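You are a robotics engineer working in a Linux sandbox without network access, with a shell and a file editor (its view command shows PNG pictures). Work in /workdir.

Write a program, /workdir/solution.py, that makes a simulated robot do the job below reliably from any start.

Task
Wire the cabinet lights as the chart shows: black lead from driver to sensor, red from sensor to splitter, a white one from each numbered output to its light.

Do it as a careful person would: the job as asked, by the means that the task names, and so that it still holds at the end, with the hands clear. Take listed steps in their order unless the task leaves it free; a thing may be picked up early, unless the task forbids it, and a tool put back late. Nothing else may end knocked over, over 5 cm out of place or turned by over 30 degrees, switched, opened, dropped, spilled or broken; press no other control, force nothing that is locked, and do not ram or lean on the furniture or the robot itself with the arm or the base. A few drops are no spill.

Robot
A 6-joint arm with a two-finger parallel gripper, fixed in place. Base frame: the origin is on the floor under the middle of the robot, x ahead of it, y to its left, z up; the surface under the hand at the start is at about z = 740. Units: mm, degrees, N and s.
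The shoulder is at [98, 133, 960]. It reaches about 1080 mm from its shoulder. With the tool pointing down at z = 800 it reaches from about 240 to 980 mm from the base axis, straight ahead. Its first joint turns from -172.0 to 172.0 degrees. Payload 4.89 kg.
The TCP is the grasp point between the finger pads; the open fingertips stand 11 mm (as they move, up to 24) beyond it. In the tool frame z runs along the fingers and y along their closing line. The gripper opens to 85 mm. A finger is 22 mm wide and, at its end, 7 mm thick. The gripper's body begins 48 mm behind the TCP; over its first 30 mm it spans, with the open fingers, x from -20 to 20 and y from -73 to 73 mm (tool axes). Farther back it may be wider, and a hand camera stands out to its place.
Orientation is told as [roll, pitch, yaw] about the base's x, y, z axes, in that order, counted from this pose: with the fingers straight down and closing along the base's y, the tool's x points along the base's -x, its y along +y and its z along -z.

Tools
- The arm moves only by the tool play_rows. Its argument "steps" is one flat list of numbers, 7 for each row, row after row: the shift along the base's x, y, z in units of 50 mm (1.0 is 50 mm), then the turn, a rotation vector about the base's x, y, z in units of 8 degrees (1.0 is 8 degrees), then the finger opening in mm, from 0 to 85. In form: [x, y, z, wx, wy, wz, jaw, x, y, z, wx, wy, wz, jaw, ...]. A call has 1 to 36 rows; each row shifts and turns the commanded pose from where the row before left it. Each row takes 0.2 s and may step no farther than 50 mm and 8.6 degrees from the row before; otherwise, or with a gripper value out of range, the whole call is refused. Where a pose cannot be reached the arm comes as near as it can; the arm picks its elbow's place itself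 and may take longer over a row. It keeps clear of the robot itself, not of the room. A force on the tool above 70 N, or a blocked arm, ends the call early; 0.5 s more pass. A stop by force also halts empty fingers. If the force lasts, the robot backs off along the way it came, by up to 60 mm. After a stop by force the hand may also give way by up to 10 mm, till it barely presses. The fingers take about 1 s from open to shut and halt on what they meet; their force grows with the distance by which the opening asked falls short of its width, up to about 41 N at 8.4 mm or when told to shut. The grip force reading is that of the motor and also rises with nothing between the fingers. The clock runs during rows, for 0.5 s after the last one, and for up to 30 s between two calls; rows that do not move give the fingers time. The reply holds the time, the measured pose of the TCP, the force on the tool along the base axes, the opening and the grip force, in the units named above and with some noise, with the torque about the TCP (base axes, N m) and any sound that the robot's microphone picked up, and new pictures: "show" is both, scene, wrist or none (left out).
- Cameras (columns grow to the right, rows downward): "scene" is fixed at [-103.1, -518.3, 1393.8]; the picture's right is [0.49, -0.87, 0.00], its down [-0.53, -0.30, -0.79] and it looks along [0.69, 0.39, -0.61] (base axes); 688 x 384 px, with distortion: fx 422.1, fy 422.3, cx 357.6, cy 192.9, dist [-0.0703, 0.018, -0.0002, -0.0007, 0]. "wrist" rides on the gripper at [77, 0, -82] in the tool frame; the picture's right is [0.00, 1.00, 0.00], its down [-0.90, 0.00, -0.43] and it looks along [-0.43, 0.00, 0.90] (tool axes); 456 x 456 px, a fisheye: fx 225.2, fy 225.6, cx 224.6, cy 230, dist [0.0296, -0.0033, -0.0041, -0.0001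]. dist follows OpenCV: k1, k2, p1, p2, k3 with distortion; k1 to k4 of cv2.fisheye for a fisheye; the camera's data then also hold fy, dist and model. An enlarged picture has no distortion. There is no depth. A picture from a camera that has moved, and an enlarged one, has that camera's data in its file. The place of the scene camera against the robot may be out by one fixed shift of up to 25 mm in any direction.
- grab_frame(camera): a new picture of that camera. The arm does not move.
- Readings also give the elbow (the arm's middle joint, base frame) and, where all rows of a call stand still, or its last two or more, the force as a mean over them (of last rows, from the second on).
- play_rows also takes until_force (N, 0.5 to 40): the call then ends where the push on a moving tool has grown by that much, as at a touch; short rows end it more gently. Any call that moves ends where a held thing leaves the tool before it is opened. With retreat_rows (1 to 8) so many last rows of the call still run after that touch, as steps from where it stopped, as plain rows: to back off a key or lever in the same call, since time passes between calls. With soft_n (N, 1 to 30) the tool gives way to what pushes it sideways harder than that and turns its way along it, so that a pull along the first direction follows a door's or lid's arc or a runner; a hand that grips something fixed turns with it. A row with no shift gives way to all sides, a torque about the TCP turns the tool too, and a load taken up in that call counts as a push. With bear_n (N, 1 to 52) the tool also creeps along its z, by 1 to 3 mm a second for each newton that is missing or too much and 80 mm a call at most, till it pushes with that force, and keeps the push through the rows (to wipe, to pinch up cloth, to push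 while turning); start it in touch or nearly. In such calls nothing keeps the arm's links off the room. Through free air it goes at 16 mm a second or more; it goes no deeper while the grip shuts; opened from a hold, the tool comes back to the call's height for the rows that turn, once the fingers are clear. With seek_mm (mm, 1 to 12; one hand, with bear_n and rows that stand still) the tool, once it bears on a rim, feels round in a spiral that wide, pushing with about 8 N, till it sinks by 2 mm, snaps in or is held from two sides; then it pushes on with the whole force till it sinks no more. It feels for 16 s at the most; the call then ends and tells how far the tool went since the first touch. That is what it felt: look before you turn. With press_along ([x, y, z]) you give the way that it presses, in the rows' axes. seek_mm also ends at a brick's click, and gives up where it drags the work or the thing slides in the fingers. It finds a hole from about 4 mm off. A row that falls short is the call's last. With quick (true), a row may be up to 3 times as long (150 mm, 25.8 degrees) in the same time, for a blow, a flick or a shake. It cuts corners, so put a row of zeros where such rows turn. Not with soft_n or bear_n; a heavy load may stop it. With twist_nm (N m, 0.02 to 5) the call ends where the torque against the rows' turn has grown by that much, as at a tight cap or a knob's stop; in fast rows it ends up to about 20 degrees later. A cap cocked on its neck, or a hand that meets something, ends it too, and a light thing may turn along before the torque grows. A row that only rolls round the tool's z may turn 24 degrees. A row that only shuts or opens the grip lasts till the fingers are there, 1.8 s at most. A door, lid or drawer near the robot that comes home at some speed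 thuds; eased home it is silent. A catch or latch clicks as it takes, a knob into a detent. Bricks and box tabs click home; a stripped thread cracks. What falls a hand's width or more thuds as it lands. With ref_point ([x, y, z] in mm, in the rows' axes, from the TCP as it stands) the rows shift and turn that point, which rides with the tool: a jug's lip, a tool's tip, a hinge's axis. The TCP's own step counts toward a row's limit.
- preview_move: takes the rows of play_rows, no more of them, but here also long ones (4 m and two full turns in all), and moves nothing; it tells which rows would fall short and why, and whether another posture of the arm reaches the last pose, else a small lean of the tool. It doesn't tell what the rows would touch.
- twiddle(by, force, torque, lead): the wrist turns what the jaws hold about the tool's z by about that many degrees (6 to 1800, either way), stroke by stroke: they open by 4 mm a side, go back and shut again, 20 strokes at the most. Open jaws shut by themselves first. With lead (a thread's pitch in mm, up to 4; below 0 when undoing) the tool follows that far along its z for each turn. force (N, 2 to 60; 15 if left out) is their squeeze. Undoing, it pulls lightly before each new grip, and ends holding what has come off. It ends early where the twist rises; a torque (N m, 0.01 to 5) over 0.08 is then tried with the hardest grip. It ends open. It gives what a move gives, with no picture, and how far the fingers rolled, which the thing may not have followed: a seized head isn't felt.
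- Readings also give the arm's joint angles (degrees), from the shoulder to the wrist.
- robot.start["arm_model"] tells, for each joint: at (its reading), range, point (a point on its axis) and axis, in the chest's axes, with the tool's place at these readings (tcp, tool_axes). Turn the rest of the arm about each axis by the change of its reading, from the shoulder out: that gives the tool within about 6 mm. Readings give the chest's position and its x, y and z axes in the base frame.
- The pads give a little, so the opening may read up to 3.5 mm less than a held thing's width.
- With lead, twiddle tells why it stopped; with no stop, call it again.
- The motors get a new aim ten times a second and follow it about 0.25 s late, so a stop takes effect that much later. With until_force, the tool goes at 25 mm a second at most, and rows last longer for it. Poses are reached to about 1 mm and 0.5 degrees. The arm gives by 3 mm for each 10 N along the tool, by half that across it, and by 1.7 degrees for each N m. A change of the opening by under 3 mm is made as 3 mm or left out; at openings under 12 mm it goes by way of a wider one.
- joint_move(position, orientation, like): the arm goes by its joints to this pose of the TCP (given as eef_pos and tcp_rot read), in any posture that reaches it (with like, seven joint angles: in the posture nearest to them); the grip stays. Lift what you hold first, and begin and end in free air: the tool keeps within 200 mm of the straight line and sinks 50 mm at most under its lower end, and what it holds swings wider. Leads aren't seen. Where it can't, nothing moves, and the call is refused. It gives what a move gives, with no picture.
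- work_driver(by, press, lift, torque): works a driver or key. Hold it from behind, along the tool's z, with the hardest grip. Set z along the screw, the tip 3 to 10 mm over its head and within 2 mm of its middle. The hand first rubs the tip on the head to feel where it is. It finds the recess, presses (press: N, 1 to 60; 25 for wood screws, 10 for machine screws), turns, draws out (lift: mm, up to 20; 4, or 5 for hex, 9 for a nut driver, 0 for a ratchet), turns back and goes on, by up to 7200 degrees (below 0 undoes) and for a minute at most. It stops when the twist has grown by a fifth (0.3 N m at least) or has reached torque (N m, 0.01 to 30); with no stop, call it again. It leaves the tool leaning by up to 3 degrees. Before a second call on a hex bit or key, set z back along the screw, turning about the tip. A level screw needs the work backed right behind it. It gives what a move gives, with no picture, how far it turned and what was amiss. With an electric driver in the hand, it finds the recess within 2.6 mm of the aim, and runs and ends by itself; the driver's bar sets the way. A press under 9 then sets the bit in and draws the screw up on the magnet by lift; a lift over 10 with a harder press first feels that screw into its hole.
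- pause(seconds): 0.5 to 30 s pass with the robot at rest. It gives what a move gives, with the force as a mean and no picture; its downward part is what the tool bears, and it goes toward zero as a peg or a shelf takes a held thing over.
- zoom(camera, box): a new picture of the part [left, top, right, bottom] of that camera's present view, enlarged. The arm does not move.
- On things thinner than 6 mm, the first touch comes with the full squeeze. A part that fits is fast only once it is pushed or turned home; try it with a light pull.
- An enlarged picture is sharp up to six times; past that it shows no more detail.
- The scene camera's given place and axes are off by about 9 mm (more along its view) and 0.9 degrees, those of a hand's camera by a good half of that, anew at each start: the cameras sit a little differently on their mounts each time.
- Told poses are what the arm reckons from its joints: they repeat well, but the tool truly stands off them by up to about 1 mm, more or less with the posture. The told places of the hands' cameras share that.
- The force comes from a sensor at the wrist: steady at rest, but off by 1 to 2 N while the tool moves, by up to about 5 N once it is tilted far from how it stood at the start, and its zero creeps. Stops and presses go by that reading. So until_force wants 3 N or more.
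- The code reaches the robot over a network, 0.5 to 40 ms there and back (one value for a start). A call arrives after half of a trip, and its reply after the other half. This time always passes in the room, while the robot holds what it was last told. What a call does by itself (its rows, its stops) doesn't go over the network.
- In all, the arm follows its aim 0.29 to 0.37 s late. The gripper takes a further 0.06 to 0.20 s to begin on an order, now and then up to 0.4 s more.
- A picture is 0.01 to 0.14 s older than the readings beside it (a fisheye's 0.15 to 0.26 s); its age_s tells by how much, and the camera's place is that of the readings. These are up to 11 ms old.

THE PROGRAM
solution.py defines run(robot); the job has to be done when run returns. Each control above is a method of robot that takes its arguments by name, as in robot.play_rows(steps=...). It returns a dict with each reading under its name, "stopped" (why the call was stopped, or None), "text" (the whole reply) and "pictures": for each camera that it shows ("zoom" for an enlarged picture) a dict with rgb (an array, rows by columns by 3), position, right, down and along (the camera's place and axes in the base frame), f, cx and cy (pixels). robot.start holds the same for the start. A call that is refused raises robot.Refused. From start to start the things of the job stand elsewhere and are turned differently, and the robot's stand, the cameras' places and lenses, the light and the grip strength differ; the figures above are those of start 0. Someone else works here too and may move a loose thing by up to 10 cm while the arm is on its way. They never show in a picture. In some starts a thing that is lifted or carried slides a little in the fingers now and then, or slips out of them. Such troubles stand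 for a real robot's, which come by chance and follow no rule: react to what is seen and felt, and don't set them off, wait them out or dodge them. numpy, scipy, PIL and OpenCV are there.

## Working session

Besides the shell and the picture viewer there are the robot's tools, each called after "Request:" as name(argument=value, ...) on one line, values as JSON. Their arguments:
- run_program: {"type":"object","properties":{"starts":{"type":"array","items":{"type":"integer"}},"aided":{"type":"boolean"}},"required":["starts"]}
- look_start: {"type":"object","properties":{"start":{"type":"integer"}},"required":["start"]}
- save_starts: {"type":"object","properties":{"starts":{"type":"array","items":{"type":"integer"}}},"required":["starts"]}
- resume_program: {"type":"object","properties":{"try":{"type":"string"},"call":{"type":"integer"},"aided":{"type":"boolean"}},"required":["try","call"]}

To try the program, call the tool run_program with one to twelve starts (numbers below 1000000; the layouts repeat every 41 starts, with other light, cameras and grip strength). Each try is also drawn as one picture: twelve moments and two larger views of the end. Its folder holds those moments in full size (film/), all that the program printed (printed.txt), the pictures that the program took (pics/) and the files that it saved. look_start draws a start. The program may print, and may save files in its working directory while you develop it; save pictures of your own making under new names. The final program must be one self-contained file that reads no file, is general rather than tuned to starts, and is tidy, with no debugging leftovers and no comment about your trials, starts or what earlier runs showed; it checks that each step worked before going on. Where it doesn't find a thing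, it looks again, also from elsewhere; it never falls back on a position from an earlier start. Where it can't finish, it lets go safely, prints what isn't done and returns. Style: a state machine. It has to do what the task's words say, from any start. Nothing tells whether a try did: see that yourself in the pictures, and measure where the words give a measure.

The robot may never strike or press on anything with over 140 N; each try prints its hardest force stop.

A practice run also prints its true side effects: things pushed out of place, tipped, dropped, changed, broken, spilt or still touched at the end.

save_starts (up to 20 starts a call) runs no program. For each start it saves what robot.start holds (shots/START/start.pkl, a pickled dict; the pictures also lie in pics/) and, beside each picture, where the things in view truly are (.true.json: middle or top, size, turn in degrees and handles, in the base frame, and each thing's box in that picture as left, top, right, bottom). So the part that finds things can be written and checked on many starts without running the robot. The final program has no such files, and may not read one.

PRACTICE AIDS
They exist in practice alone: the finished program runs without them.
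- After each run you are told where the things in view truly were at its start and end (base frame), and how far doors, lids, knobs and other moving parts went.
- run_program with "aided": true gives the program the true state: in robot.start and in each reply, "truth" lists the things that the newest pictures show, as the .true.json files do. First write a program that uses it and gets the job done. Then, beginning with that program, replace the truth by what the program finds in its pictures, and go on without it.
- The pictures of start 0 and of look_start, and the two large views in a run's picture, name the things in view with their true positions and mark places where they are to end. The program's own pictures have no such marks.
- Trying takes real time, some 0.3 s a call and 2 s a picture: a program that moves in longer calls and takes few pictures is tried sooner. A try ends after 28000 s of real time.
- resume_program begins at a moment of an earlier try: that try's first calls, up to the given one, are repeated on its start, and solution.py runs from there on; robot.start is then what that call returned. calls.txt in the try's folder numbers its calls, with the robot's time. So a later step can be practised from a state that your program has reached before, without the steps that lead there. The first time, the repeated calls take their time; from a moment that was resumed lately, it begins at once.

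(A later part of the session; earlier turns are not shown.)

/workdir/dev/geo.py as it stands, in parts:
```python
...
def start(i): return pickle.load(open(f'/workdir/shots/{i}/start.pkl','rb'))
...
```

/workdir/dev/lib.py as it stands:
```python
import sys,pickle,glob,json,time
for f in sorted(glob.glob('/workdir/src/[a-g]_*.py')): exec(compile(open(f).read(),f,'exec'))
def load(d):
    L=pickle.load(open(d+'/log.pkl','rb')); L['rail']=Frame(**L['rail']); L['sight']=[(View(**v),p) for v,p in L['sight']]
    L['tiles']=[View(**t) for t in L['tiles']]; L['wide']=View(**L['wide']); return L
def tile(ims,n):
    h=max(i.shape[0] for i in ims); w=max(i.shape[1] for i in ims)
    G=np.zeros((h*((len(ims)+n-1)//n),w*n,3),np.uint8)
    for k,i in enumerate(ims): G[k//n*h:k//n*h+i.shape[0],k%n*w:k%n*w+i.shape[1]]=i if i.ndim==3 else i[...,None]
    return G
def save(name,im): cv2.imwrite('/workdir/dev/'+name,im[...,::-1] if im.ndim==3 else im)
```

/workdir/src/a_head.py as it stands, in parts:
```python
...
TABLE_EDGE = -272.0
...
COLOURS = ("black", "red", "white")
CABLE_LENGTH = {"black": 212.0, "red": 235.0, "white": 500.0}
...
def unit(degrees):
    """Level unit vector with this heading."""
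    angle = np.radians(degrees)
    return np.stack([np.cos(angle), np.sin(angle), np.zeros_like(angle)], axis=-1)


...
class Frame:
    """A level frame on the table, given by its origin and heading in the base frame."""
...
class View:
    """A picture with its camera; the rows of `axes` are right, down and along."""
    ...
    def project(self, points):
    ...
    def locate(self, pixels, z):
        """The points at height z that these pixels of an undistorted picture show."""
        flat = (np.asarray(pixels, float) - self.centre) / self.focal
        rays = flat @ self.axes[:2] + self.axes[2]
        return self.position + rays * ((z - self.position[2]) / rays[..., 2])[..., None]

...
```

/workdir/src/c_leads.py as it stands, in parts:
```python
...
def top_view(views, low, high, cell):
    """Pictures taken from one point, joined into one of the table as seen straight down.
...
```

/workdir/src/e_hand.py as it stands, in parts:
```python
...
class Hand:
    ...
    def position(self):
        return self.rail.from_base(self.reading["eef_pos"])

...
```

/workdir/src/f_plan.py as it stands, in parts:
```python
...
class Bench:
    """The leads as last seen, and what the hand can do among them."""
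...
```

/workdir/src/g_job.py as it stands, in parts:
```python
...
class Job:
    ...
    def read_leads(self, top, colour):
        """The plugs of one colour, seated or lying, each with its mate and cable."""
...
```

Request:
run_program(starts=[24,1])

```text
start 24: the program ran to its end; ended at 0 s after 13 calls; force stops 0; side effects: none; picture: runs/014_start24/film.png
truly, at the start (base frame, mm): black lead middle [609.0, -641.0, 743.0]; black plug middle [735.0, -628.0, 747.0], turned -143.0 degrees; black plug middle [482.0, -650.0, 747.0], turned -167.0 degrees; red lead middle [195.0, -596.0, 743.0]; red plug middle [332.0, -591.0, 747.0], turned -164.0 degrees; red plug middle [59.0, -602.0, 747.0], turned -156.0 degrees; white lead middle [502.0, -658.0, 742.0]; white plug middle [770.0, -662.0, 747.0], turned 38.0 degrees; white plug middle [235.0, -648.0, 749.0], turned -79.0 degrees; white lead middle [306.0, -633.0, 742.0]; white plug middle [573.0, -631.0, 747.0], turned -157.0 degrees; white plug middle [39.0, -635.0, 747.0], turned -163.0 degrees; white lead middle [423.0, -547.0, 742.0]; white plug middle [690.0, -541.0, 747.0], turned -160.0 degrees; white plug middle [156.0, -554.0, 747.0], turned -166.0 degrees; white lead middle [280.0, -471.0, 742.0]
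truly, at the end (base frame, mm): black lead middle [609.0, -641.0, 743.0]; black plug middle [735.0, -628.0, 747.0], turned -143.0 degrees; black plug middle [482.0, -650.0, 747.0], turned -167.0 degrees; red lead middle [195.0, -596.0, 743.0]; red plug middle [332.0, -591.0, 747.0], turned -164.0 degrees; red plug middle [59.0, -602.0, 747.0], turned -156.0 degrees; white lead middle [502.0, -658.0, 742.0]; white plug middle [770.0, -662.0, 747.0], turned 38.0 degrees; white plug middle [235.0, -648.0, 749.0], turned -79.0 degrees; white lead middle [306.0, -633.0, 742.0]; white plug middle [573.0, -631.0, 747.0], turned -157.0 degrees; white plug middle [39.0, -635.0, 747.0], turned -163.0 degrees; white lead middle [423.0, -547.0, 742.0]; white plug middle [690.0, -541.0, 747.0], turned -160.0 degrees; white plug middle [156.0, -554.0, 747.0], turned -166.0 degrees; white lead middle [280.0, -471.0, 742.0]
 -150 XXXXXXXXXXXXXXXXXXXXXXXXXXX (row 1: the arm would meet the robot's body; s
 -140 XXXXXXXXXXXXXXXXXXXXXXXXXXX (row 1: the arm would meet the robot's body; s
 -130 XXXXXXXXXXXXXXXXXXXXXXXXXXX (row 1: the arm would meet the robot's body; s
 -120 XXXXXXXXXXXXXXXXXXXXXXXXXXX (row 1: the arm would meet the robot's body; s
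 -110 XXXXXXXXXXXXXXXXXXXXXXXXXXX (row 1: the arm would meet the robot's body; s
 -100 XXXXXXXXXXXXXXXXXXXXXXXXXXX (row 1: the arm would meet the robot's body; s
  -90 ...................XXXXXXXX (row 22: the arm would meet the robot's body; 
  -80 .........................XX (row 28: the arm would meet the robot's body; 
  -70 ........................XXX (row 27: the arm would meet the robot's body; 
  -60 ..........................X (row 29: the arm would meet the robot's body; 
  -50 ..........................X (row 29: the arm would meet the robot's body; 
  -40 ..........................X (row 29: the arm would meet the robot's body; 
  -30 ..........................X (row 29: the arm would meet the robot's body; 
5.463188886642456

start 1: the program ran to its end; ended at 0 s after 13 calls; force stops 0; side effects: none; picture: runs/014_start1/film.png
truly, at the start (base frame, mm): black lead middle [493.0, 631.0, 743.0]; black plug middle [506.0, 757.0, 747.0], turned -99.0 degrees; black plug middle [493.0, 505.0, 747.0], turned -77.0 degrees; red lead middle [477.0, 265.0, 743.0]; red plug middle [493.0, 401.0, 747.0], turned -83.0 degrees; red plug middle [462.0, 129.0, 747.0], turned -75.0 degrees; white lead middle [454.0, 566.0, 742.0]; white plug middle [491.0, 830.0, 747.0], turned -73.0 degrees; white plug middle [421.0, 301.0, 747.0], turned -85.0 degrees; white lead middle [363.0, 402.0, 742.0]; white plug middle [372.0, 668.0, 747.0], turned -58.0 degrees; white plug middle [353.0, 135.0, 747.0], turned -35.0 degrees; white lead middle [405.0, 585.0, 743.0]; white plug middle [447.0, 847.0, 747.0], turned -86.0 degrees; white plug middle [353.0, 325.0, 747.0], turned -105.0 degrees; white lead middle [323.0, 477.0, 742.0]
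truly, at the end (base frame, mm): black lead middle [493.0, 631.0, 743.0]; black plug middle [506.0, 757.0, 747.0], turned -99.0 degrees; black plug middle [493.0, 505.0, 747.0], turned -77.0 degrees; red lead middle [477.0, 265.0, 743.0]; red plug middle [493.0, 401.0, 747.0], turned -83.0 degrees; red plug middle [462.0, 129.0, 747.0], turned -75.0 degrees; white lead middle [454.0, 566.0, 742.0]; white plug middle [491.0, 830.0, 747.0], turned -73.0 degrees; white plug middle [421.0, 301.0, 747.0], turned -85.0 degrees; white lead middle [363.0, 402.0, 742.0]; white plug middle [372.0, 668.0, 747.0], turned -58.0 degrees; white plug middle [353.0, 135.0, 747.0], turned -35.0 degrees; white lead middle [405.0, 585.0, 743.0]; white plug middle [447.0, 847.0, 747.0], turned -86.0 degrees; white plug middle [353.0, 325.0, 747.0], turned -105.0 degrees; white lead middle [323.0, 477.0, 742.0]
   10 ..........................X (row 29: the arm would meet the robot's body; 
   20 ..........................X (row 29: the arm would meet the robot's body; 
   30 ..........................X (row 29: the arm would meet the robot's body; 
   40 ..........................X (row 29: the arm would meet the robot's body; 
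   50 ..........................X (row 29: the arm would meet the robot's body; 
   60 ..........................X (row 29: the arm would meet the robot's body; 
   70 ..........................X (row 29: the arm would meet the robot's body; 
   80 ..........................X (row 29: the arm would meet the robot's body; 
   90 ..........................X (row 29: the arm would meet the robot's body; 
  100 ..........................X (row 29: the arm would meet the robot's body; 
  110 ..........................X (row 29: the arm would meet the robot's body; 
  120 ..........................X (row 29: the arm would meet the robot's body; 
  130 ..........................X (row 29: the arm would meet the robot's body; 
1.5953407287597656
```

```bash
cd /workdir; cat src/a_head.py src/e_hand.py > solution.py; cat >> solution.py <<'E'
import re,time
def run(robot):
    p0=np.array(robot.start['eef_pos']); az0=np.degrees(np.arctan2(p0[1],p0[0]-60)); t0=time.time()
    print(robot.start['joint angles'][0],round(az0),end=': ')
    for s in (-1,1):
      for r in (450,600,750):
        azs=az0-s*12+s*2.5*np.arange(34)
        pts=[np.array([60,0,1000])+r*unit(azs[0])]+[np.array([60,0,766])+r*unit(a) for a in azs]
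        rows=np.diff(np.array([p0]+pts),axis=0)/50
        t=robot.preview_move(steps=np.c_[rows,np.zeros((len(rows),3)),np.full(len(rows),26)].ravel().tolist())['text']
        m=re.search(r'short: rows? (\d+)',t)
        print('%.0f%s'%(azs[max(int(m.group(1))-2,0)],'B' if 'body' in t else '?') if m else '-',end=' ')
    print()
E
```

```text
(no output)
```

Request:
run_program(starts=[29,8,0,20,31])

```text
start 29: the program ran to its end; ended at 0 s after 6 calls; force stops 0; side effects: none; picture: runs/015_start29/film.png
truly, at the start (base frame, mm): black lead middle [471.0, -558.0, 743.0]; black plug middle [598.0, -555.0, 747.0], turned -170.0 degrees; black plug middle [345.0, -566.0, 747.0], turned -175.0 degrees; red lead middle [122.0, -502.0, 743.0]; red plug middle [257.0, -515.0, 747.0], turned -175.0 degrees; red plug middle [-13.0, -477.0, 747.0], turned -156.0 degrees; white lead middle [431.0, -533.0, 742.0]; white plug middle [698.0, -520.0, 747.0], turned -152.0 degrees; white plug middle [164.0, -547.0, 747.0], turned -164.0 degrees; white lead middle [173.0, -481.0, 742.0]; white plug middle [436.0, -524.0, 749.0], turned -81.0 degrees; white plug middle [-89.0, -428.0, 747.0], turned 116.0 degrees; white lead middle [326.0, -401.0, 742.0]; white plug middle [586.0, -369.0, 747.0], turned -154.0 degrees; white plug middle [66.0, -450.0, 747.0], turned -149.0 degrees; white lead middle [273.0, -412.0, 743.0]
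truly, at the end (base frame, mm): black lead middle [471.0, -558.0, 743.0]; black plug middle [598.0, -555.0, 747.0], turned -170.0 degrees; black plug middle [345.0, -566.0, 747.0], turned -175.0 degrees; red lead middle [122.0, -502.0, 743.0]; red plug middle [257.0, -515.0, 747.0], turned -175.0 degrees; red plug middle [-13.0, -477.0, 747.0], turned -156.0 degrees; white lead middle [431.0, -533.0, 742.0]; white plug middle [698.0, -520.0, 747.0], turned -152.0 degrees; white plug middle [164.0, -547.0, 747.0], turned -164.0 degrees; white lead middle [173.0, -481.0, 742.0]; white plug middle [436.0, -524.0, 749.0], turned -81.0 degrees; white plug middle [-89.0, -428.0, 747.0], turned 116.0 degrees; white lead middle [326.0, -401.0, 742.0]; white plug middle [586.0, -369.0, 747.0], turned -154.0 degrees; white plug middle [66.0, -450.0, 747.0], turned -149.0 degrees; white lead middle [273.0, -412.0, 743.0]
-60.4 -41: -94B -102B - - - -

start 8: the program ran to its end; ended at 0 s after 6 calls; force stops 0; side effects: none; picture: runs/015_start8/film.png
truly, at the start (base frame, mm): black lead middle [518.0, -493.0, 743.0]; black plug middle [635.0, -443.0, 747.0], turned -158.0 degrees; black plug middle [401.0, -542.0, 747.0], turned -165.0 degrees; red lead middle [191.0, -506.0, 743.0]; red plug middle [328.0, -509.0, 747.0], turned -168.0 degrees; red plug middle [55.0, -503.0, 747.0], turned -160.0 degrees; white lead middle [453.0, -526.0, 742.0]; white plug middle [719.0, -514.0, 747.0], turned -159.0 degrees; white plug middle [186.0, -538.0, 747.0], turned -165.0 degrees; white lead middle [239.0, -451.0, 742.0]; white plug middle [505.0, -431.0, 747.0], turned -157.0 degrees; white plug middle [-27.0, -470.0, 747.0], turned -163.0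 degrees; white lead middle [487.0, -409.0, 742.0]; white plug middle [752.0, -441.0, 747.0], turned -163.0 degrees; white plug middle [223.0, -377.0, 747.0], turned -174.0 degrees; white lead middle [233.0, -334.0, 742.0]
truly, at the end (base frame, mm): black lead middle [518.0, -493.0, 743.0]; black plug middle [635.0, -443.0, 747.0], turned -158.0 degrees; black plug middle [401.0, -542.0, 747.0], turned -165.0 degrees; red lead middle [191.0, -506.0, 743.0]; red plug middle [328.0, -509.0, 747.0], turned -168.0 degrees; red plug middle [55.0, -503.0, 747.0], turned -160.0 degrees; white lead middle [453.0, -526.0, 742.0]; white plug middle [719.0, -514.0, 747.0], turned -159.0 degrees; white plug middle [186.0, -538.0, 747.0], turned -165.0 degrees; white lead middle [239.0, -451.0, 742.0]; white plug middle [505.0, -431.0, 747.0], turned -157.0 degrees; white plug middle [-27.0, -470.0, 747.0], turned -163.0 degrees; white lead middle [487.0, -409.0, 742.0]; white plug middle [752.0, -441.0, 747.0], turned -163.0 degrees; white plug middle [223.0, -377.0, 747.0], turned -174.0 degrees; white lead middle [233.0, -334.0, 742.0]
-45.9 -30: -93B -101B - - - -

start 0: the program ran to its end; ended at 0 s after 6 calls; force stops 0; side effects: none; picture: runs/015_start0/film.png
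truly, at the start (base frame, mm): black lead middle [792.0, -25.0, 743.0]; black plug middle [887.0, 59.0, 747.0], turned -124.0 degrees; black plug middle [697.0, -109.0, 747.0], turned -125.0 degrees; red lead middle [508.0, -304.0, 744.0]; red plug middle [623.0, -231.0, 747.0], turned -123.0 degrees; red plug middle [396.0, -382.0, 747.0], turned 122.0 degrees; white lead middle [622.0, -176.0, 742.0]; white plug middle [776.0, 41.0, 747.0], turned -107.0 degrees; white plug middle [467.0, -394.0, 747.0], turned -110.0 degrees; white lead middle [563.0, -87.0, 742.0]; white plug middle [762.0, 91.0, 747.0], turned -119.0 degrees; white plug middle [363.0, -264.0, 747.0], turned -126.0 degrees; white lead middle [570.0, -34.0, 743.0]; white plug middle [766.0, 142.0, 747.0], turned -137.0 degrees; white plug middle [358.0, -182.0, 747.0], turned -135.0 degrees; white lead middle [459.0, -128.0, 742.0]
truly, at the end (base frame, mm): black lead middle [792.0, -25.0, 743.0]; black plug middle [887.0, 59.0, 747.0], turned -124.0 degrees; black plug middle [697.0, -109.0, 747.0], turned -125.0 degrees; red lead middle [508.0, -304.0, 744.0]; red plug middle [623.0, -231.0, 747.0], turned -123.0 degrees; red plug middle [396.0, -382.0, 747.0], turned 122.0 degrees; white lead middle [622.0, -176.0, 742.0]; white plug middle [776.0, 41.0, 747.0], turned -107.0 degrees; white plug middle [467.0, -394.0, 747.0], turned -110.0 degrees; white lead middle [563.0, -87.0, 742.0]; white plug middle [762.0, 91.0, 747.0], turned -119.0 degrees; white plug middle [363.0, -264.0, 747.0], turned -126.0 degrees; white lead middle [570.0, -34.0, 743.0]; white plug middle [766.0, 142.0, 747.0], turned -137.0 degrees; white plug middle [358.0, -182.0, 747.0], turned -135.0 degrees;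 white lead middle [459.0, -128.0, 742.0]
-16.2 -1: - - - - - -

start 20: the program ran to its end; ended at 0 s after 6 calls; force stops 0; side effects: none; picture: runs/015_start20/film.png
truly, at the start (base frame, mm): black lead middle [201.0, 532.0, 743.0]; black plug middle [75.0, 522.0, 747.0], turned 19.0 degrees; black plug middle [328.0, 542.0, 747.0], turned 18.0 degrees; red lead middle [597.0, 499.0, 744.0]; red plug middle [464.0, 528.0, 747.0], turned -57.0 degrees; red plug middle [729.0, 475.0, 747.0], turned 4.0 degrees; white lead middle [404.0, 531.0, 742.0]; white plug middle [141.0, 490.0, 747.0], turned 41.0 degrees; white plug middle [668.0, 566.0, 747.0], turned 53.0 degrees; white lead middle [568.0, 484.0, 742.0]; white plug middle [309.0, 427.0, 747.0], turned 19.0 degrees; white plug middle [828.0, 539.0, 747.0], turned 24.0 degrees; white lead middle [284.0, 393.0, 742.0]; white plug middle [18.0, 394.0, 747.0], turned 19.0 degrees; white plug middle [551.0, 391.0, 747.0], turned 12.0 degrees; white lead middle [647.0, 451.0, 743.0]
truly, at the end (base frame, mm): black lead middle [201.0, 532.0, 743.0]; black plug middle [75.0, 522.0, 747.0], turned 19.0 degrees; black plug middle [328.0, 542.0, 747.0], turned 18.0 degrees; red lead middle [597.0, 499.0, 744.0]; red plug middle [464.0, 528.0, 747.0], turned -57.0 degrees; red plug middle [729.0, 475.0, 747.0], turned 4.0 degrees; white lead middle [404.0, 531.0, 742.0]; white plug middle [141.0, 490.0, 747.0], turned 41.0 degrees; white plug middle [668.0, 566.0, 747.0], turned 53.0 degrees; white lead middle [568.0, 484.0, 742.0]; white plug middle [309.0, 427.0, 747.0], turned 19.0 degrees; white plug middle [828.0, 539.0, 747.0], turned 24.0 degrees; white lead middle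 [284.0, 393.0, 742.0]; white plug middle [18.0, 394.0, 747.0], turned 19.0 degrees; white plug middle [551.0, 391.0, 747.0], turned 12.0 degrees; white lead middle [647.0, 451.0, 743.0]
81.5 98: - - - 146B 138B 136B

start 31: the program ran to its end; ended at 0 s after 6 calls; force stops 0; side effects: none; picture: runs/015_start31/film.png
truly, at the start (base frame, mm): black lead middle [720.0, -589.0, 745.0]; black plug middle [846.0, -605.0, 747.0], turned 116.0 degrees; black plug middle [595.0, -571.0, 747.0], turned -175.0 degrees; red lead middle [360.0, -634.0, 743.0]; red plug middle [497.0, -625.0, 747.0], turned -166.0 degrees; red plug middle [224.0, -645.0, 747.0], turned -155.0 degrees; white lead middle [552.0, -616.0, 742.0]; white plug middle [811.0, -572.0, 747.0], turned -162.0 degrees; white plug middle [294.0, -665.0, 747.0], turned -166.0 degrees; white lead middle [377.0, -543.0, 742.0]; white plug middle [643.0, -530.0, 747.0], turned -158.0 degrees; white plug middle [111.0, -561.0, 747.0], turned -178.0 degrees; white lead middle [454.0, -600.0, 743.0]; white plug middle [716.0, -639.0, 747.0], turned 134.0 degrees; white plug middle [190.0, -602.0, 747.0], turned -176.0 degrees; white lead middle [424.0, -464.0, 742.0]
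truly, at the end (base frame, mm): black lead middle [720.0, -589.0, 745.0]; black plug middle [846.0, -605.0, 747.0], turned 116.0 degrees; black plug middle [595.0, -571.0, 747.0], turned -175.0 degrees; red lead middle [360.0, -634.0, 743.0]; red plug middle [497.0, -625.0, 747.0], turned -166.0 degrees; red plug middle [224.0, -645.0, 747.0], turned -155.0 degrees; white lead middle [552.0, -616.0, 742.0]; white plug middle [811.0, -572.0, 747.0], turned -162.0 degrees; white plug middle [294.0, -665.0, 747.0], turned -166.0 degrees; white lead middle [377.0, -543.0, 742.0]; white plug middle [643.0, -530.0, 747.0], turned -158.0 degrees; white plug middle [111.0, -561.0, 747.0], turned -178.0 degrees; white lead middle [454.0, -600.0, 743.0]; white plug middle [716.0, -639.0, 747.0], turned 134.0 degrees; white plug middle [190.0, -602.0, 747.0], turned -176.0 degrees; white lead middle [424.0, -464.0, 742.0]
-75.1 -62: -93B -103B -120B - - -
```

```bash
cd /workdir/dev; cat > mast.py <<'E'
exec(open('lib.py').read())
def arm(tcp):
    w=np.array(tcp,float)+[0,0,242]-[60,0,960]
    sw=np.degrees(np.arctan2(w[1],w[0])-np.arcsin(134/np.hypot(*w[:2]))); side=unit(sw+90); link=np.cross([0,0,-1.],side)
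    span=w-134*side-100*link; d=np.linalg.norm(span)
    lift=np.arctan2(span[2],span@unit(sw))+np.arccos(np.clip((425**2+d*d-392**2)/(2*425*d),-1,1))
    return sw,425*np.cos(lift),span@unit(sw),90-np.degrees(lift)
print(arm([15,-505.9,831.3]))
B=[[15,-505.9,831.3]]+[np.array([60,0,766])+r*unit(a) for r,a in [(410,-90),(450,-92.2),(600,-101.3),(750,-119),(290,-80),(310,-70)]]
A=[arm(b) for b in B]
def dist(m,a,off=7):
    x,y=m[:2]@unit(a[0])[:2],m[:2]@unit(a[0]+90)[:2]
    return np.hypot(max(a[1]-x,0),y-off)
f=least_squares(lambda m:[dist(m,a)-m[2] for a in A[:5]],[-160,-140,110]); print(f.x,f.fun)
for a in A: print(np.round(a,1),round(dist(f.x,a),1))
print(dist(f.x,arm([26.4,-499.3,1071.6])))
E
python mast.py
```

```text
(np.float64(-110.38071238687272), np.float64(128.2443738363521), np.float64(389.9018371061697), np.float64(17.56283075322807))
[-183.49626471 -111.11892951  142.4447606 ] [-2.13338511  1.65759437  0.36410434  0.13533929 -0.02365289]
[-110.4  128.2  389.9   17.6] 140.3
[-109.1  126.9  287.5   17.4] 144.1
[-109.5  151.4  329.6   20.9] 142.8
[-114.2  237.7  484.8   34. ] 142.6
[-129.3  320.9  637.9   49. ] 142.4
[-107.5   42.6  157.2    5.7] 148.5
[-95.6  58.7 179.5   7.9] 178.8
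143.2219932699752
```

```bash
cd /workdir; grep -v '^      #.* $' runs/011_start0/printed.txt | grep -v "APPROACH>TAKE\|SHIFT>LET\|PUSH_HOME>" | cut -c1-170 | head -75; python - <<'E'
import cv2,numpy as np
ims=[cv2.imread('runs/011_start0/top%02d.jpg'%n) for n in (8,13,20,25)]
cv2.imwrite('dev/t.png',cv2.resize(np.vstack(ims),None,fx=.75,fy=.75,interpolation=cv2.INTER_AREA))
E
```

```text
#17 21s CALIBRATE>SURVEY (Frame(x=np.float64(919.3611956322499), y=np.float64(35.66488082228012), heading=np.float64(-135.03616071953303), z=740.0), array([-9.3 , -2.86, 
#22 24s SURVEY>CHOOSE R1 b0.85/999 r0.95/999 w0.93/182 w0.85/88 w0.76/132 w0.85/88
#22 24s CHOOSE>APPROACH driver out | loose white [  97. -105.] h-171 c0.2 jaw25 gap2.0 al0 (0, 0, 0) by [160.   0.]
#27 37s TAKE>SHIFT w13.9 z25.3
#38 54s SURVEY>CHOOSE R2 b0.85/999 r0.94/999 w0.93/116 w0.86/116 w0.76/116 w0.84/116
#38 54s CHOOSE>APPROACH driver out | cable white [255. -90.] h-154 c1.0 jaw14 gap0.0 al0 (0, 0, 0) by [55.  0.]
      #42 [251.5 -89.7  25.3] [0.6 0.5 0.5] 13.5  stopped in row 8: the force on the tool changed by as much a
#43 68s TAKE>SHIFT w2.0 z25.3
#54 81s SURVEY>CHOOSE R3 b0.84/999 r0.94/999 w0.93/128 w0.76/121 w0.76/128 w0.85/121
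#54 81s CHOOSE>APPROACH driver out | loose white [213. -75.] h176 c0.6 jaw25 gap5.5 al0 (0, 0, 0) by [ 42. -35.]
#59 94s TAKE>SHIFT w13.9 z28.9
#70 106s SURVEY>CHOOSE R4 b0.79/999 r0.94/999 w0.93/125 w0.86/115 w0.76/125 w0.84/115
#70 106s CHOOSE>APPROACH driver out | pressed black [  2. -39.] h90 c2.5 jaw0 gap14.0 al0 (0, 0, 0) by [  5. -30.]
      #74 [  2.6 -37.8  39. ] [0.1 0.2 0.8] 0.0  stopped in row 8: the force on the tool changed by as much a
#74 117s TAKE>SHIFT w0.0 z39.0
#84 126s SURVEY>CHOOSE R5 b0.83/999 r0.94/999 w0.93/145 w0.85/116 w0.77/145 w0.85/116
#84 126s CHOOSE>APPROACH driver out | firm black [  7. -57.] h-176 c0.2 jaw26 gap2.0 al-2 (0.0, 0.0, 0.0)
#89 139s TAKE>CARRY w13.9 z26.4
#108 158s SURVEY>CHOOSE R6 b0.87/999 r0.95/999 w0.93/145 w0.76/151 w0.85/146 w0.77/145
#108 158s CHOOSE>APPROACH sensor in | firm black [184. -95.] h19 c0.2 jaw26 gap2.0 al-2 (0.0, 0.0, 0.0)
#113 170s TAKE>CARRY w13.9 z26.2
#132 190s SURVEY>CHOOSE R7 b*/0 r0.94/999 w0.93/145 w0.86/93 w0.85/93 w0.77/145
#132 190s CHOOSE>APPROACH sensor out | loose red [398. -20.] h166 c1.5 jaw20 gap1.0 al-6 (0, -18, -25) by [-28. -48.]
      #136 [413.7 -33.7  33.3] [-0.8 -0.5  0.6] 20.1  stopped in row 7: the force on the tool changed by as much a
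#136 201s TAKE>LET_GO w20.1 z33.3
#144 207s SURVEY>CHOOSE R8 b*/0 r0.94/999 w0.94/146 w0.86/115 w0.76/146 w0.85/115
#144 207s CHOOSE>APPROACH sensor out | loose red [398. -21.] h166 c1.4 jaw20 gap1.0 al0 (0, -18, -25) by [-28. -48.]
      #148 [405.6 -29.   30.6] [-0.8 -0.6  0.5] 20.1  stopped in row 7: the force on the tool changed by as much a
#149 220s TAKE>SHIFT w13.9 z31.9
#160 232s SURVEY>CHOOSE R9 b*/0 r0.95/999 w0.93/145 w0.85/116 w0.76/146 w0.84/116
#160 232s CHOOSE>APPROACH sensor out | firm red [370. -67.] h165 c0.2 jaw26 gap2.0 al-2 (0.0, 0.0, 0.0)
#165 244s TAKE>CARRY w13.9 z25.3
#184 264s SURVEY>CHOOSE R10 b*/0 r0.91/999 w0.94/156 w0.87/115 w0.76/171 w0.84/115
#184 264s CHOOSE>APPROACH splitter in | loose white [ 215. -103.] h-149 c0.2 jaw20 gap2.0 al0 (0, 0, 0) by [55.  0.]
      #188 [ 213.4 -103.2   25.2] [-1.   0.3  0.9] 19.5  stopped in row 7: the force on the tool changed by as much a
#189 278s TAKE>SHIFT w13.9 z25.3
#200 291s SURVEY>CHOOSE R11 b*/0 r0.91/999 w0.94/165 w0.86/114 w0.84/114 w0.76/173
#200 291s CHOOSE>APPROACH splitter in | cable red [ 227. -140.] h-33 c1.2 jaw14 gap0.0 al0 (0, 0, 0) by [-150.   55.]
      #204 [ 228.9 -137.    25.1] [-0.7  0.6 -0.3] 14.5  stopped in row 8: the force on the tool changed by as much a
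#205 305s TAKE>SHIFT w2.3 z25.1
#216 322s SURVEY>CHOOSE R12 b*/0 r0.91/999 w0.93/195 w0.85/115 w0.85/115 w0.76/172
#216 322s CHOOSE>APPROACH splitter in | loose red [ 192. -149.] h-20 c0.6 jaw25 gap5.5 al0 (0, 0, 0) by [-15.  26.]
#221 335s TAKE>SHIFT w13.9 z29.5
#232 348s SURVEY>CHOOSE R13 b*/0 r0.93/999 w0.93/201 w0.86/114 w0.76/174 w0.85/114
#232 348s CHOOSE>APPROACH splitter in | firm red [ 184. -127.] h-8 c0.2 jaw26 gap2.0 al-2 (0.0, 0.0, 0.0)
#237 360s TAKE>CARRY w13.9 z26.0
#255 378s SURVEY>CHOOSE R14 b*/0 r*/0 w0.93/200 w0.86/115 w0.76/174 w0.84/115
#255 378s CHOOSE>APPROACH light 1 | firm white [ 552. -244.] h-30 c0.2 jaw26 gap2.0 al-2 (0.0, 0.0, 0.0)
#260 391s TAKE>CARRY w13.9 z25.7
#279 411s SURVEY>CHOOSE R15 b*/0 r*/0 w0.90/151 w0.94/146 w0.86/151 w0.77/146
#279 411s CHOOSE>APPROACH light 2 | loose white [ 606. -182.] h-5 c0.6 jaw25 gap5.5 al0 (0, 0, 0) by [15. 26.]
#284 424s TAKE>SHIFT w13.9 z28.6
      #287 [ 621.4 -156.5   29.2] [0.1 0.1 0.8] 13.9  stopped in row 6: the force on the tool changed by as much a
#295 436s SURVEY>CHOOSE R16 b*/0 r*/0 w0.90/162 w0.93/73 w0.77/73 w0.78/146
#295 436s CHOOSE>APPROACH light 2 | cable white [523. -47.] h21 c1.2 jaw14 gap0.0 al0 (0, 0, 0) by [ -60. -104.]
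      #299 [522.2 -44.6  24.9] [-0.6 -0.1 -0.4] 13.9  stopped in row 8: the force on the tool changed by as much a
#300 448s TAKE>SHIFT w2.6 z25.1
      #303 [ 463.2 -148.9   28.4] [-0.4  0.4  1.2] 2.3  stopped in row 3: the force on the tool changed by as much a
#311 463s SURVEY>CHOOSE R17 b*/0 r*/0 w0.89/9 w0.88/70 w0.79/182 w0.79/9
#311 463s CHOOSE>APPROACH light 2 | firm white [553. -93.] h34 c0.2 jaw26 gap2.0 al-2 (0.0, 0.0, 0.0)
#316 474s TAKE>CARRY w13.9 z25.3
#334 491s SURVEY>CHOOSE R18 b*/0 r*/0 w0.90/158 w0.72/29 w0.88/29 w0.78/142
#334 491s CHOOSE>APPROACH light 3 | firm white [ 620. -158.] h-4 c0.2 jaw26 gap2.0 al-2 (0.0, 0.0, 0.0)
#339 503s TAKE>CARRY w13.9 z25.6
#358 522s SURVEY>CHOOSE R19 b*/0 r*/0 w0.89/210 w0.72/128 w0.97/128 w0.79/129
#358 522s CHOOSE>APPROACH light 4 | firm white [ 708. -189.] h0 c0.2 jaw26 gap2.0 al-2 (0.0, 0.0, 0.0)
#363 536s TAKE>CARRY w13.9 z26.7
#382 556s SURVEY>CHOOSE R20 b*/0 r*/0 w0.91/208 w0.71/150 w0.97/150 w0.93/202
#382 556s CHOOSE>APPROACH output 4 | firm white [ 265. -234.] h-174 c1.2 jaw26 gap2.0 al-5 (0.0, 0.0, 0.0)
#387 568s TAKE>CARRY w13.9 z26.5
#405 586s SURVEY>CHOOSE R21 b*/0 r*/0 w*/0 w0.91/224 w0.72/147 w0.97/147
#405 586s CHOOSE>APPROACH output 3 | firm white [ 156. -157.] h174 c0.2 jaw26 gap2.0 al-2 (0.0, 0.0, 0.0)
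#410 599s TAKE>CARRY w13.9 z26.6
#428 617s SURVEY>CHOOSE R22 b*/0 r*/0 w*/0 w*/0 w0.94/202 w0.72/202
#428 617s CHOOSE>APPROACH output 2 | cable white [218. -59.] h179 c1.0 jaw14 gap0.0 al0 (0, 0, 0) by [ 52. -19.]
```

View /workdir/dev/t.png

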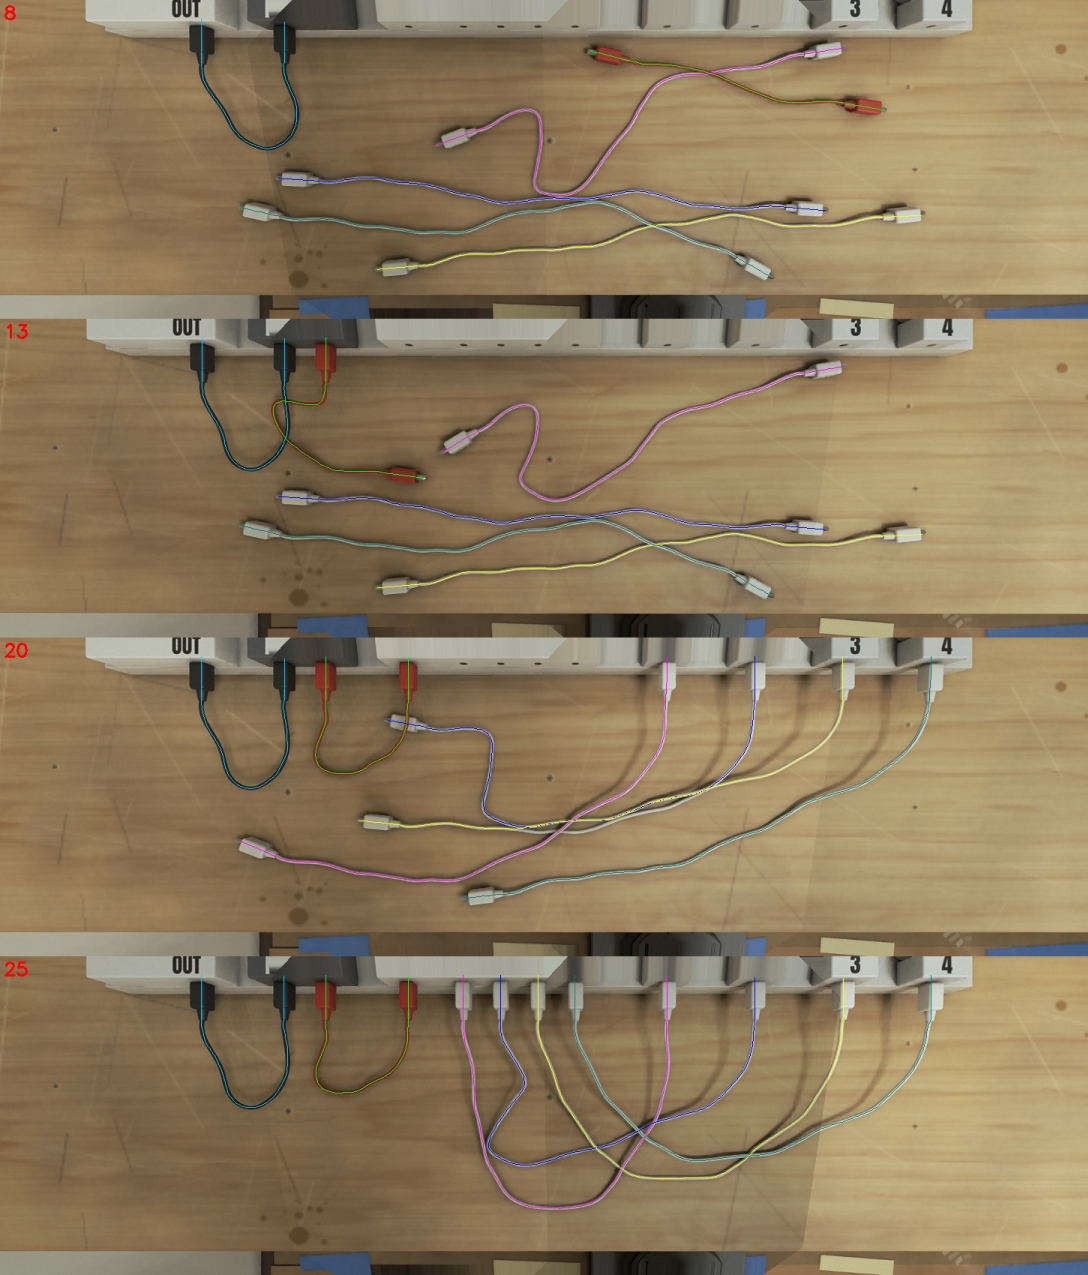

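```bash
cd /workdir/dev; cat > ih.py <<'E'
exec(open('lib.py').read())
ims=[]
for d,ks in (('011_start0',(0,2,4,11)),('011_start24',(0,1,2,4))):
    L=[e for e in pickle.load(open('../runs/%s/log.pkl'%d,'rb')) if e['kind']=='hand']
    for k in ks:
        e=L[k]; v=View(**e['views'][0]); p,A=e['pose']; im=v.rgb.copy()
        c=np.array([e['along'],0,19.])
        P=lambda q: v.project(p+(c+np.array(q,float)*[-1,1,-1])@A.T)
        for q in [(x,y,z) for x in (-13,13) for y in (-6,6) for z in (7,)]+[(-13,6,-7),(-13,-6,-7),(23,0,0),(-23,0,0)]:
            cv2.circle(im,P(q).round().astype(int),2,(0,255,0),-1)
        ims.append(im[:, 60:-60])
print(ims[0].shape,v.focal)
save('t.png',tile(ims,4))
E
python ih.py
```

```text
(456, 336, 3) [908.9 908.9]
```

View /workdir/dev/t.png

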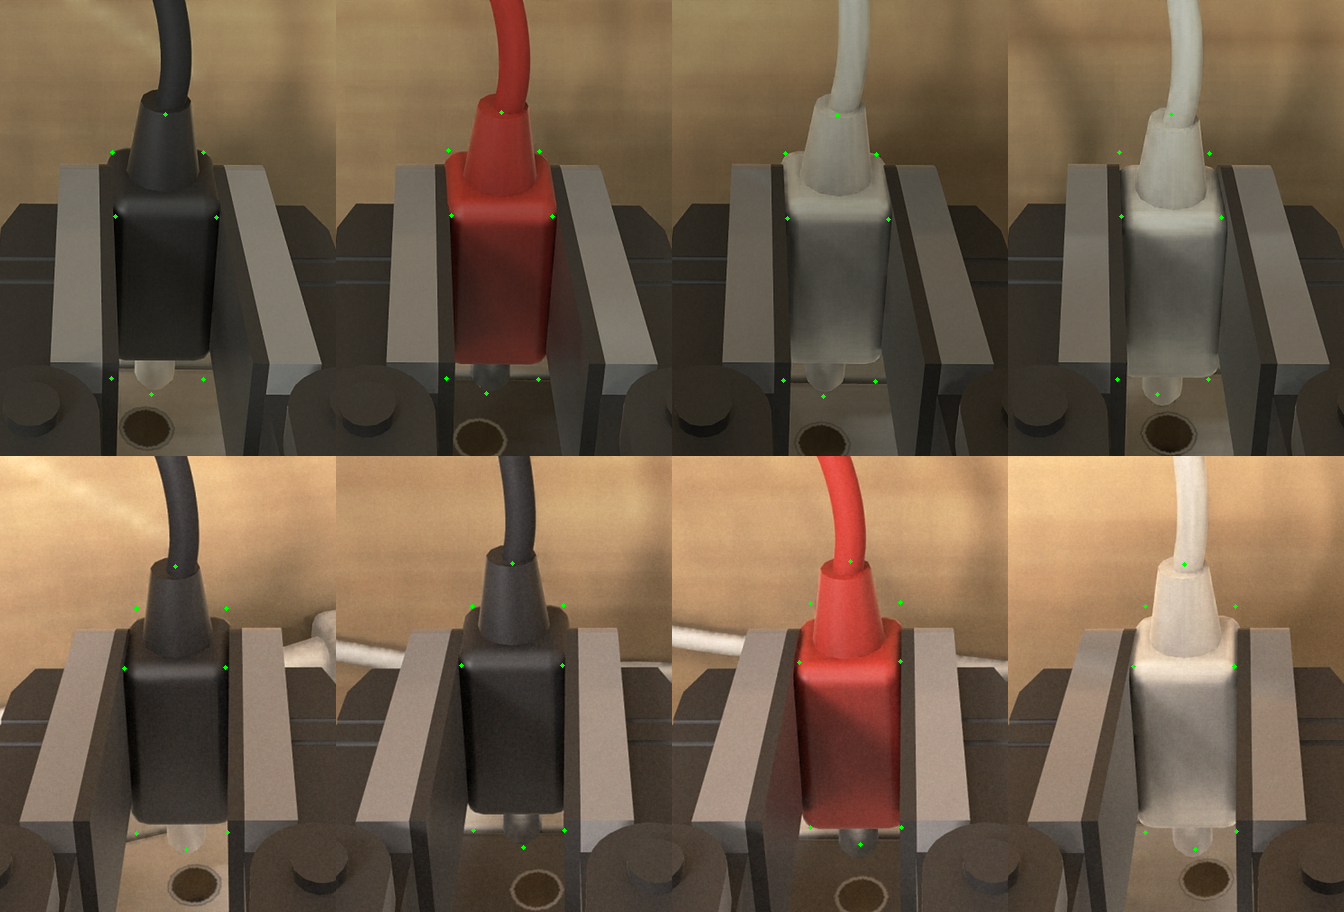

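```bash
cd /workdir/dev; cat >> lib.py <<'E'
def surveys(d): return {e['n']:e for e in pickle.load(open('/workdir/runs/%s/log.pkl'%d,'rb')) if e['kind']=='survey'}
def top_of(e): return top_view([View(**v) for v in e['views']],(-250.0,TABLE_EDGE-6),(910.0,6.0),0.5)
class _R: pass
def job_at(d,n):
    import geo
    e=surveys(d)[n]; r=_R(); r.start=geo.start(int(d.split('start')[1])%41); j=Job(r); j.hand.rail=Frame(**e['rail']); j.seated={s:object() for s in e['seated']}
    top=top_of(e); j.bench=Bench(j.hand,[p for c in COLOURS for p in j.read_leads(top,c)]); return j,top
E
cat > dr.py <<'E'
exec(open('lib.py').read())
for d,ns in (('011_start0',(6,17,20,25)),('011_start22',(15,17,20)),('011_start24',(5,9,14))):
  for n in ns:
    j,top=job_at(d,n); out=[]
    for p in j.bench.plugs:
        if p.socket and (not p.mate.socket or p in j.bench.firsts):
            px=top.project(p.cable); r=[]
            for D in (90,130,170,210):
                P=p.cable
                for _ in range(3):
                    s=np.r_[0,np.cumsum(np.linalg.norm(np.diff(P,axis=0),axis=1))]
                    f=lambda s,q:2+(q.position[2]-2)*(1-(lambda t:t*t*(3-2*t))(np.clip(s/(D if q.socket else 30),0,1)))
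                    P=top.locate(px,np.maximum(f(s,p),f(s[-1]-s,p.mate)))
                r.append('%d'%(s[-1]-CABLE_LENGTH[p.colour]))
            out.append(p.socket.replace(' ','')+('*' if p.mate.socket else '')+':'+','.join(r))
    print(d[4:],n,' '.join(out))
E
python dr.py
```

```text
start0 6 driverout:5,0,-4,-6
start0 17 driverout*:18,9,2,0 sensorout*:-1,-17,-27,-32 light1:5,0,-1,-3
start0 20 driverout*:17,8,1,-1 sensorout*:0,-15,-25,-30 light1:4,0,-2,-4 light2:6,-1,-5,-7 light3:2,-3,-7,-8 light4:8,-1,-5,-7
start0 25 driverout*:18,9,3,0 sensorout*:1,-14,-25,-30 output1*:9,2,-2,-5 output2*:8,0,-5,-9 output3*:12,1,-4,-8 output4*:18,5,-1,-5
start22 15 driverout*:7,1,0,0 sensorout*:4,0,0,-1 light1:0,0,0,0 light2:1,-1,-2,-2 light3:8,2,0,-2 light4:-1,-6,-8,-9
start22 17 driverout*:11,5,1,0 sensorout*:9,3,0,-3 output4*:13,1,-4,-7 light1:3,0,-2,-3 light2:4,0,-3,-4 light3:10,2,-3,-5
start22 20 driverout*:12,6,2,0 sensorout*:11,5,1,-1 output1*:10,3,0,-4 output2*:13,4,-1,-4 output3*:17,5,-1,-5 output4*:15,2,-3,-6
start24 5 driverout:8,0,-2,-4
start24 9 driverout*:12,5,1,0 sensorout:5,3,-2,-8
start24 14 driverout*:14,8,4,1 sensorout*:11,5,1,-1 light1:6,1,-1,-3 light2:6,0,-2,-3
```

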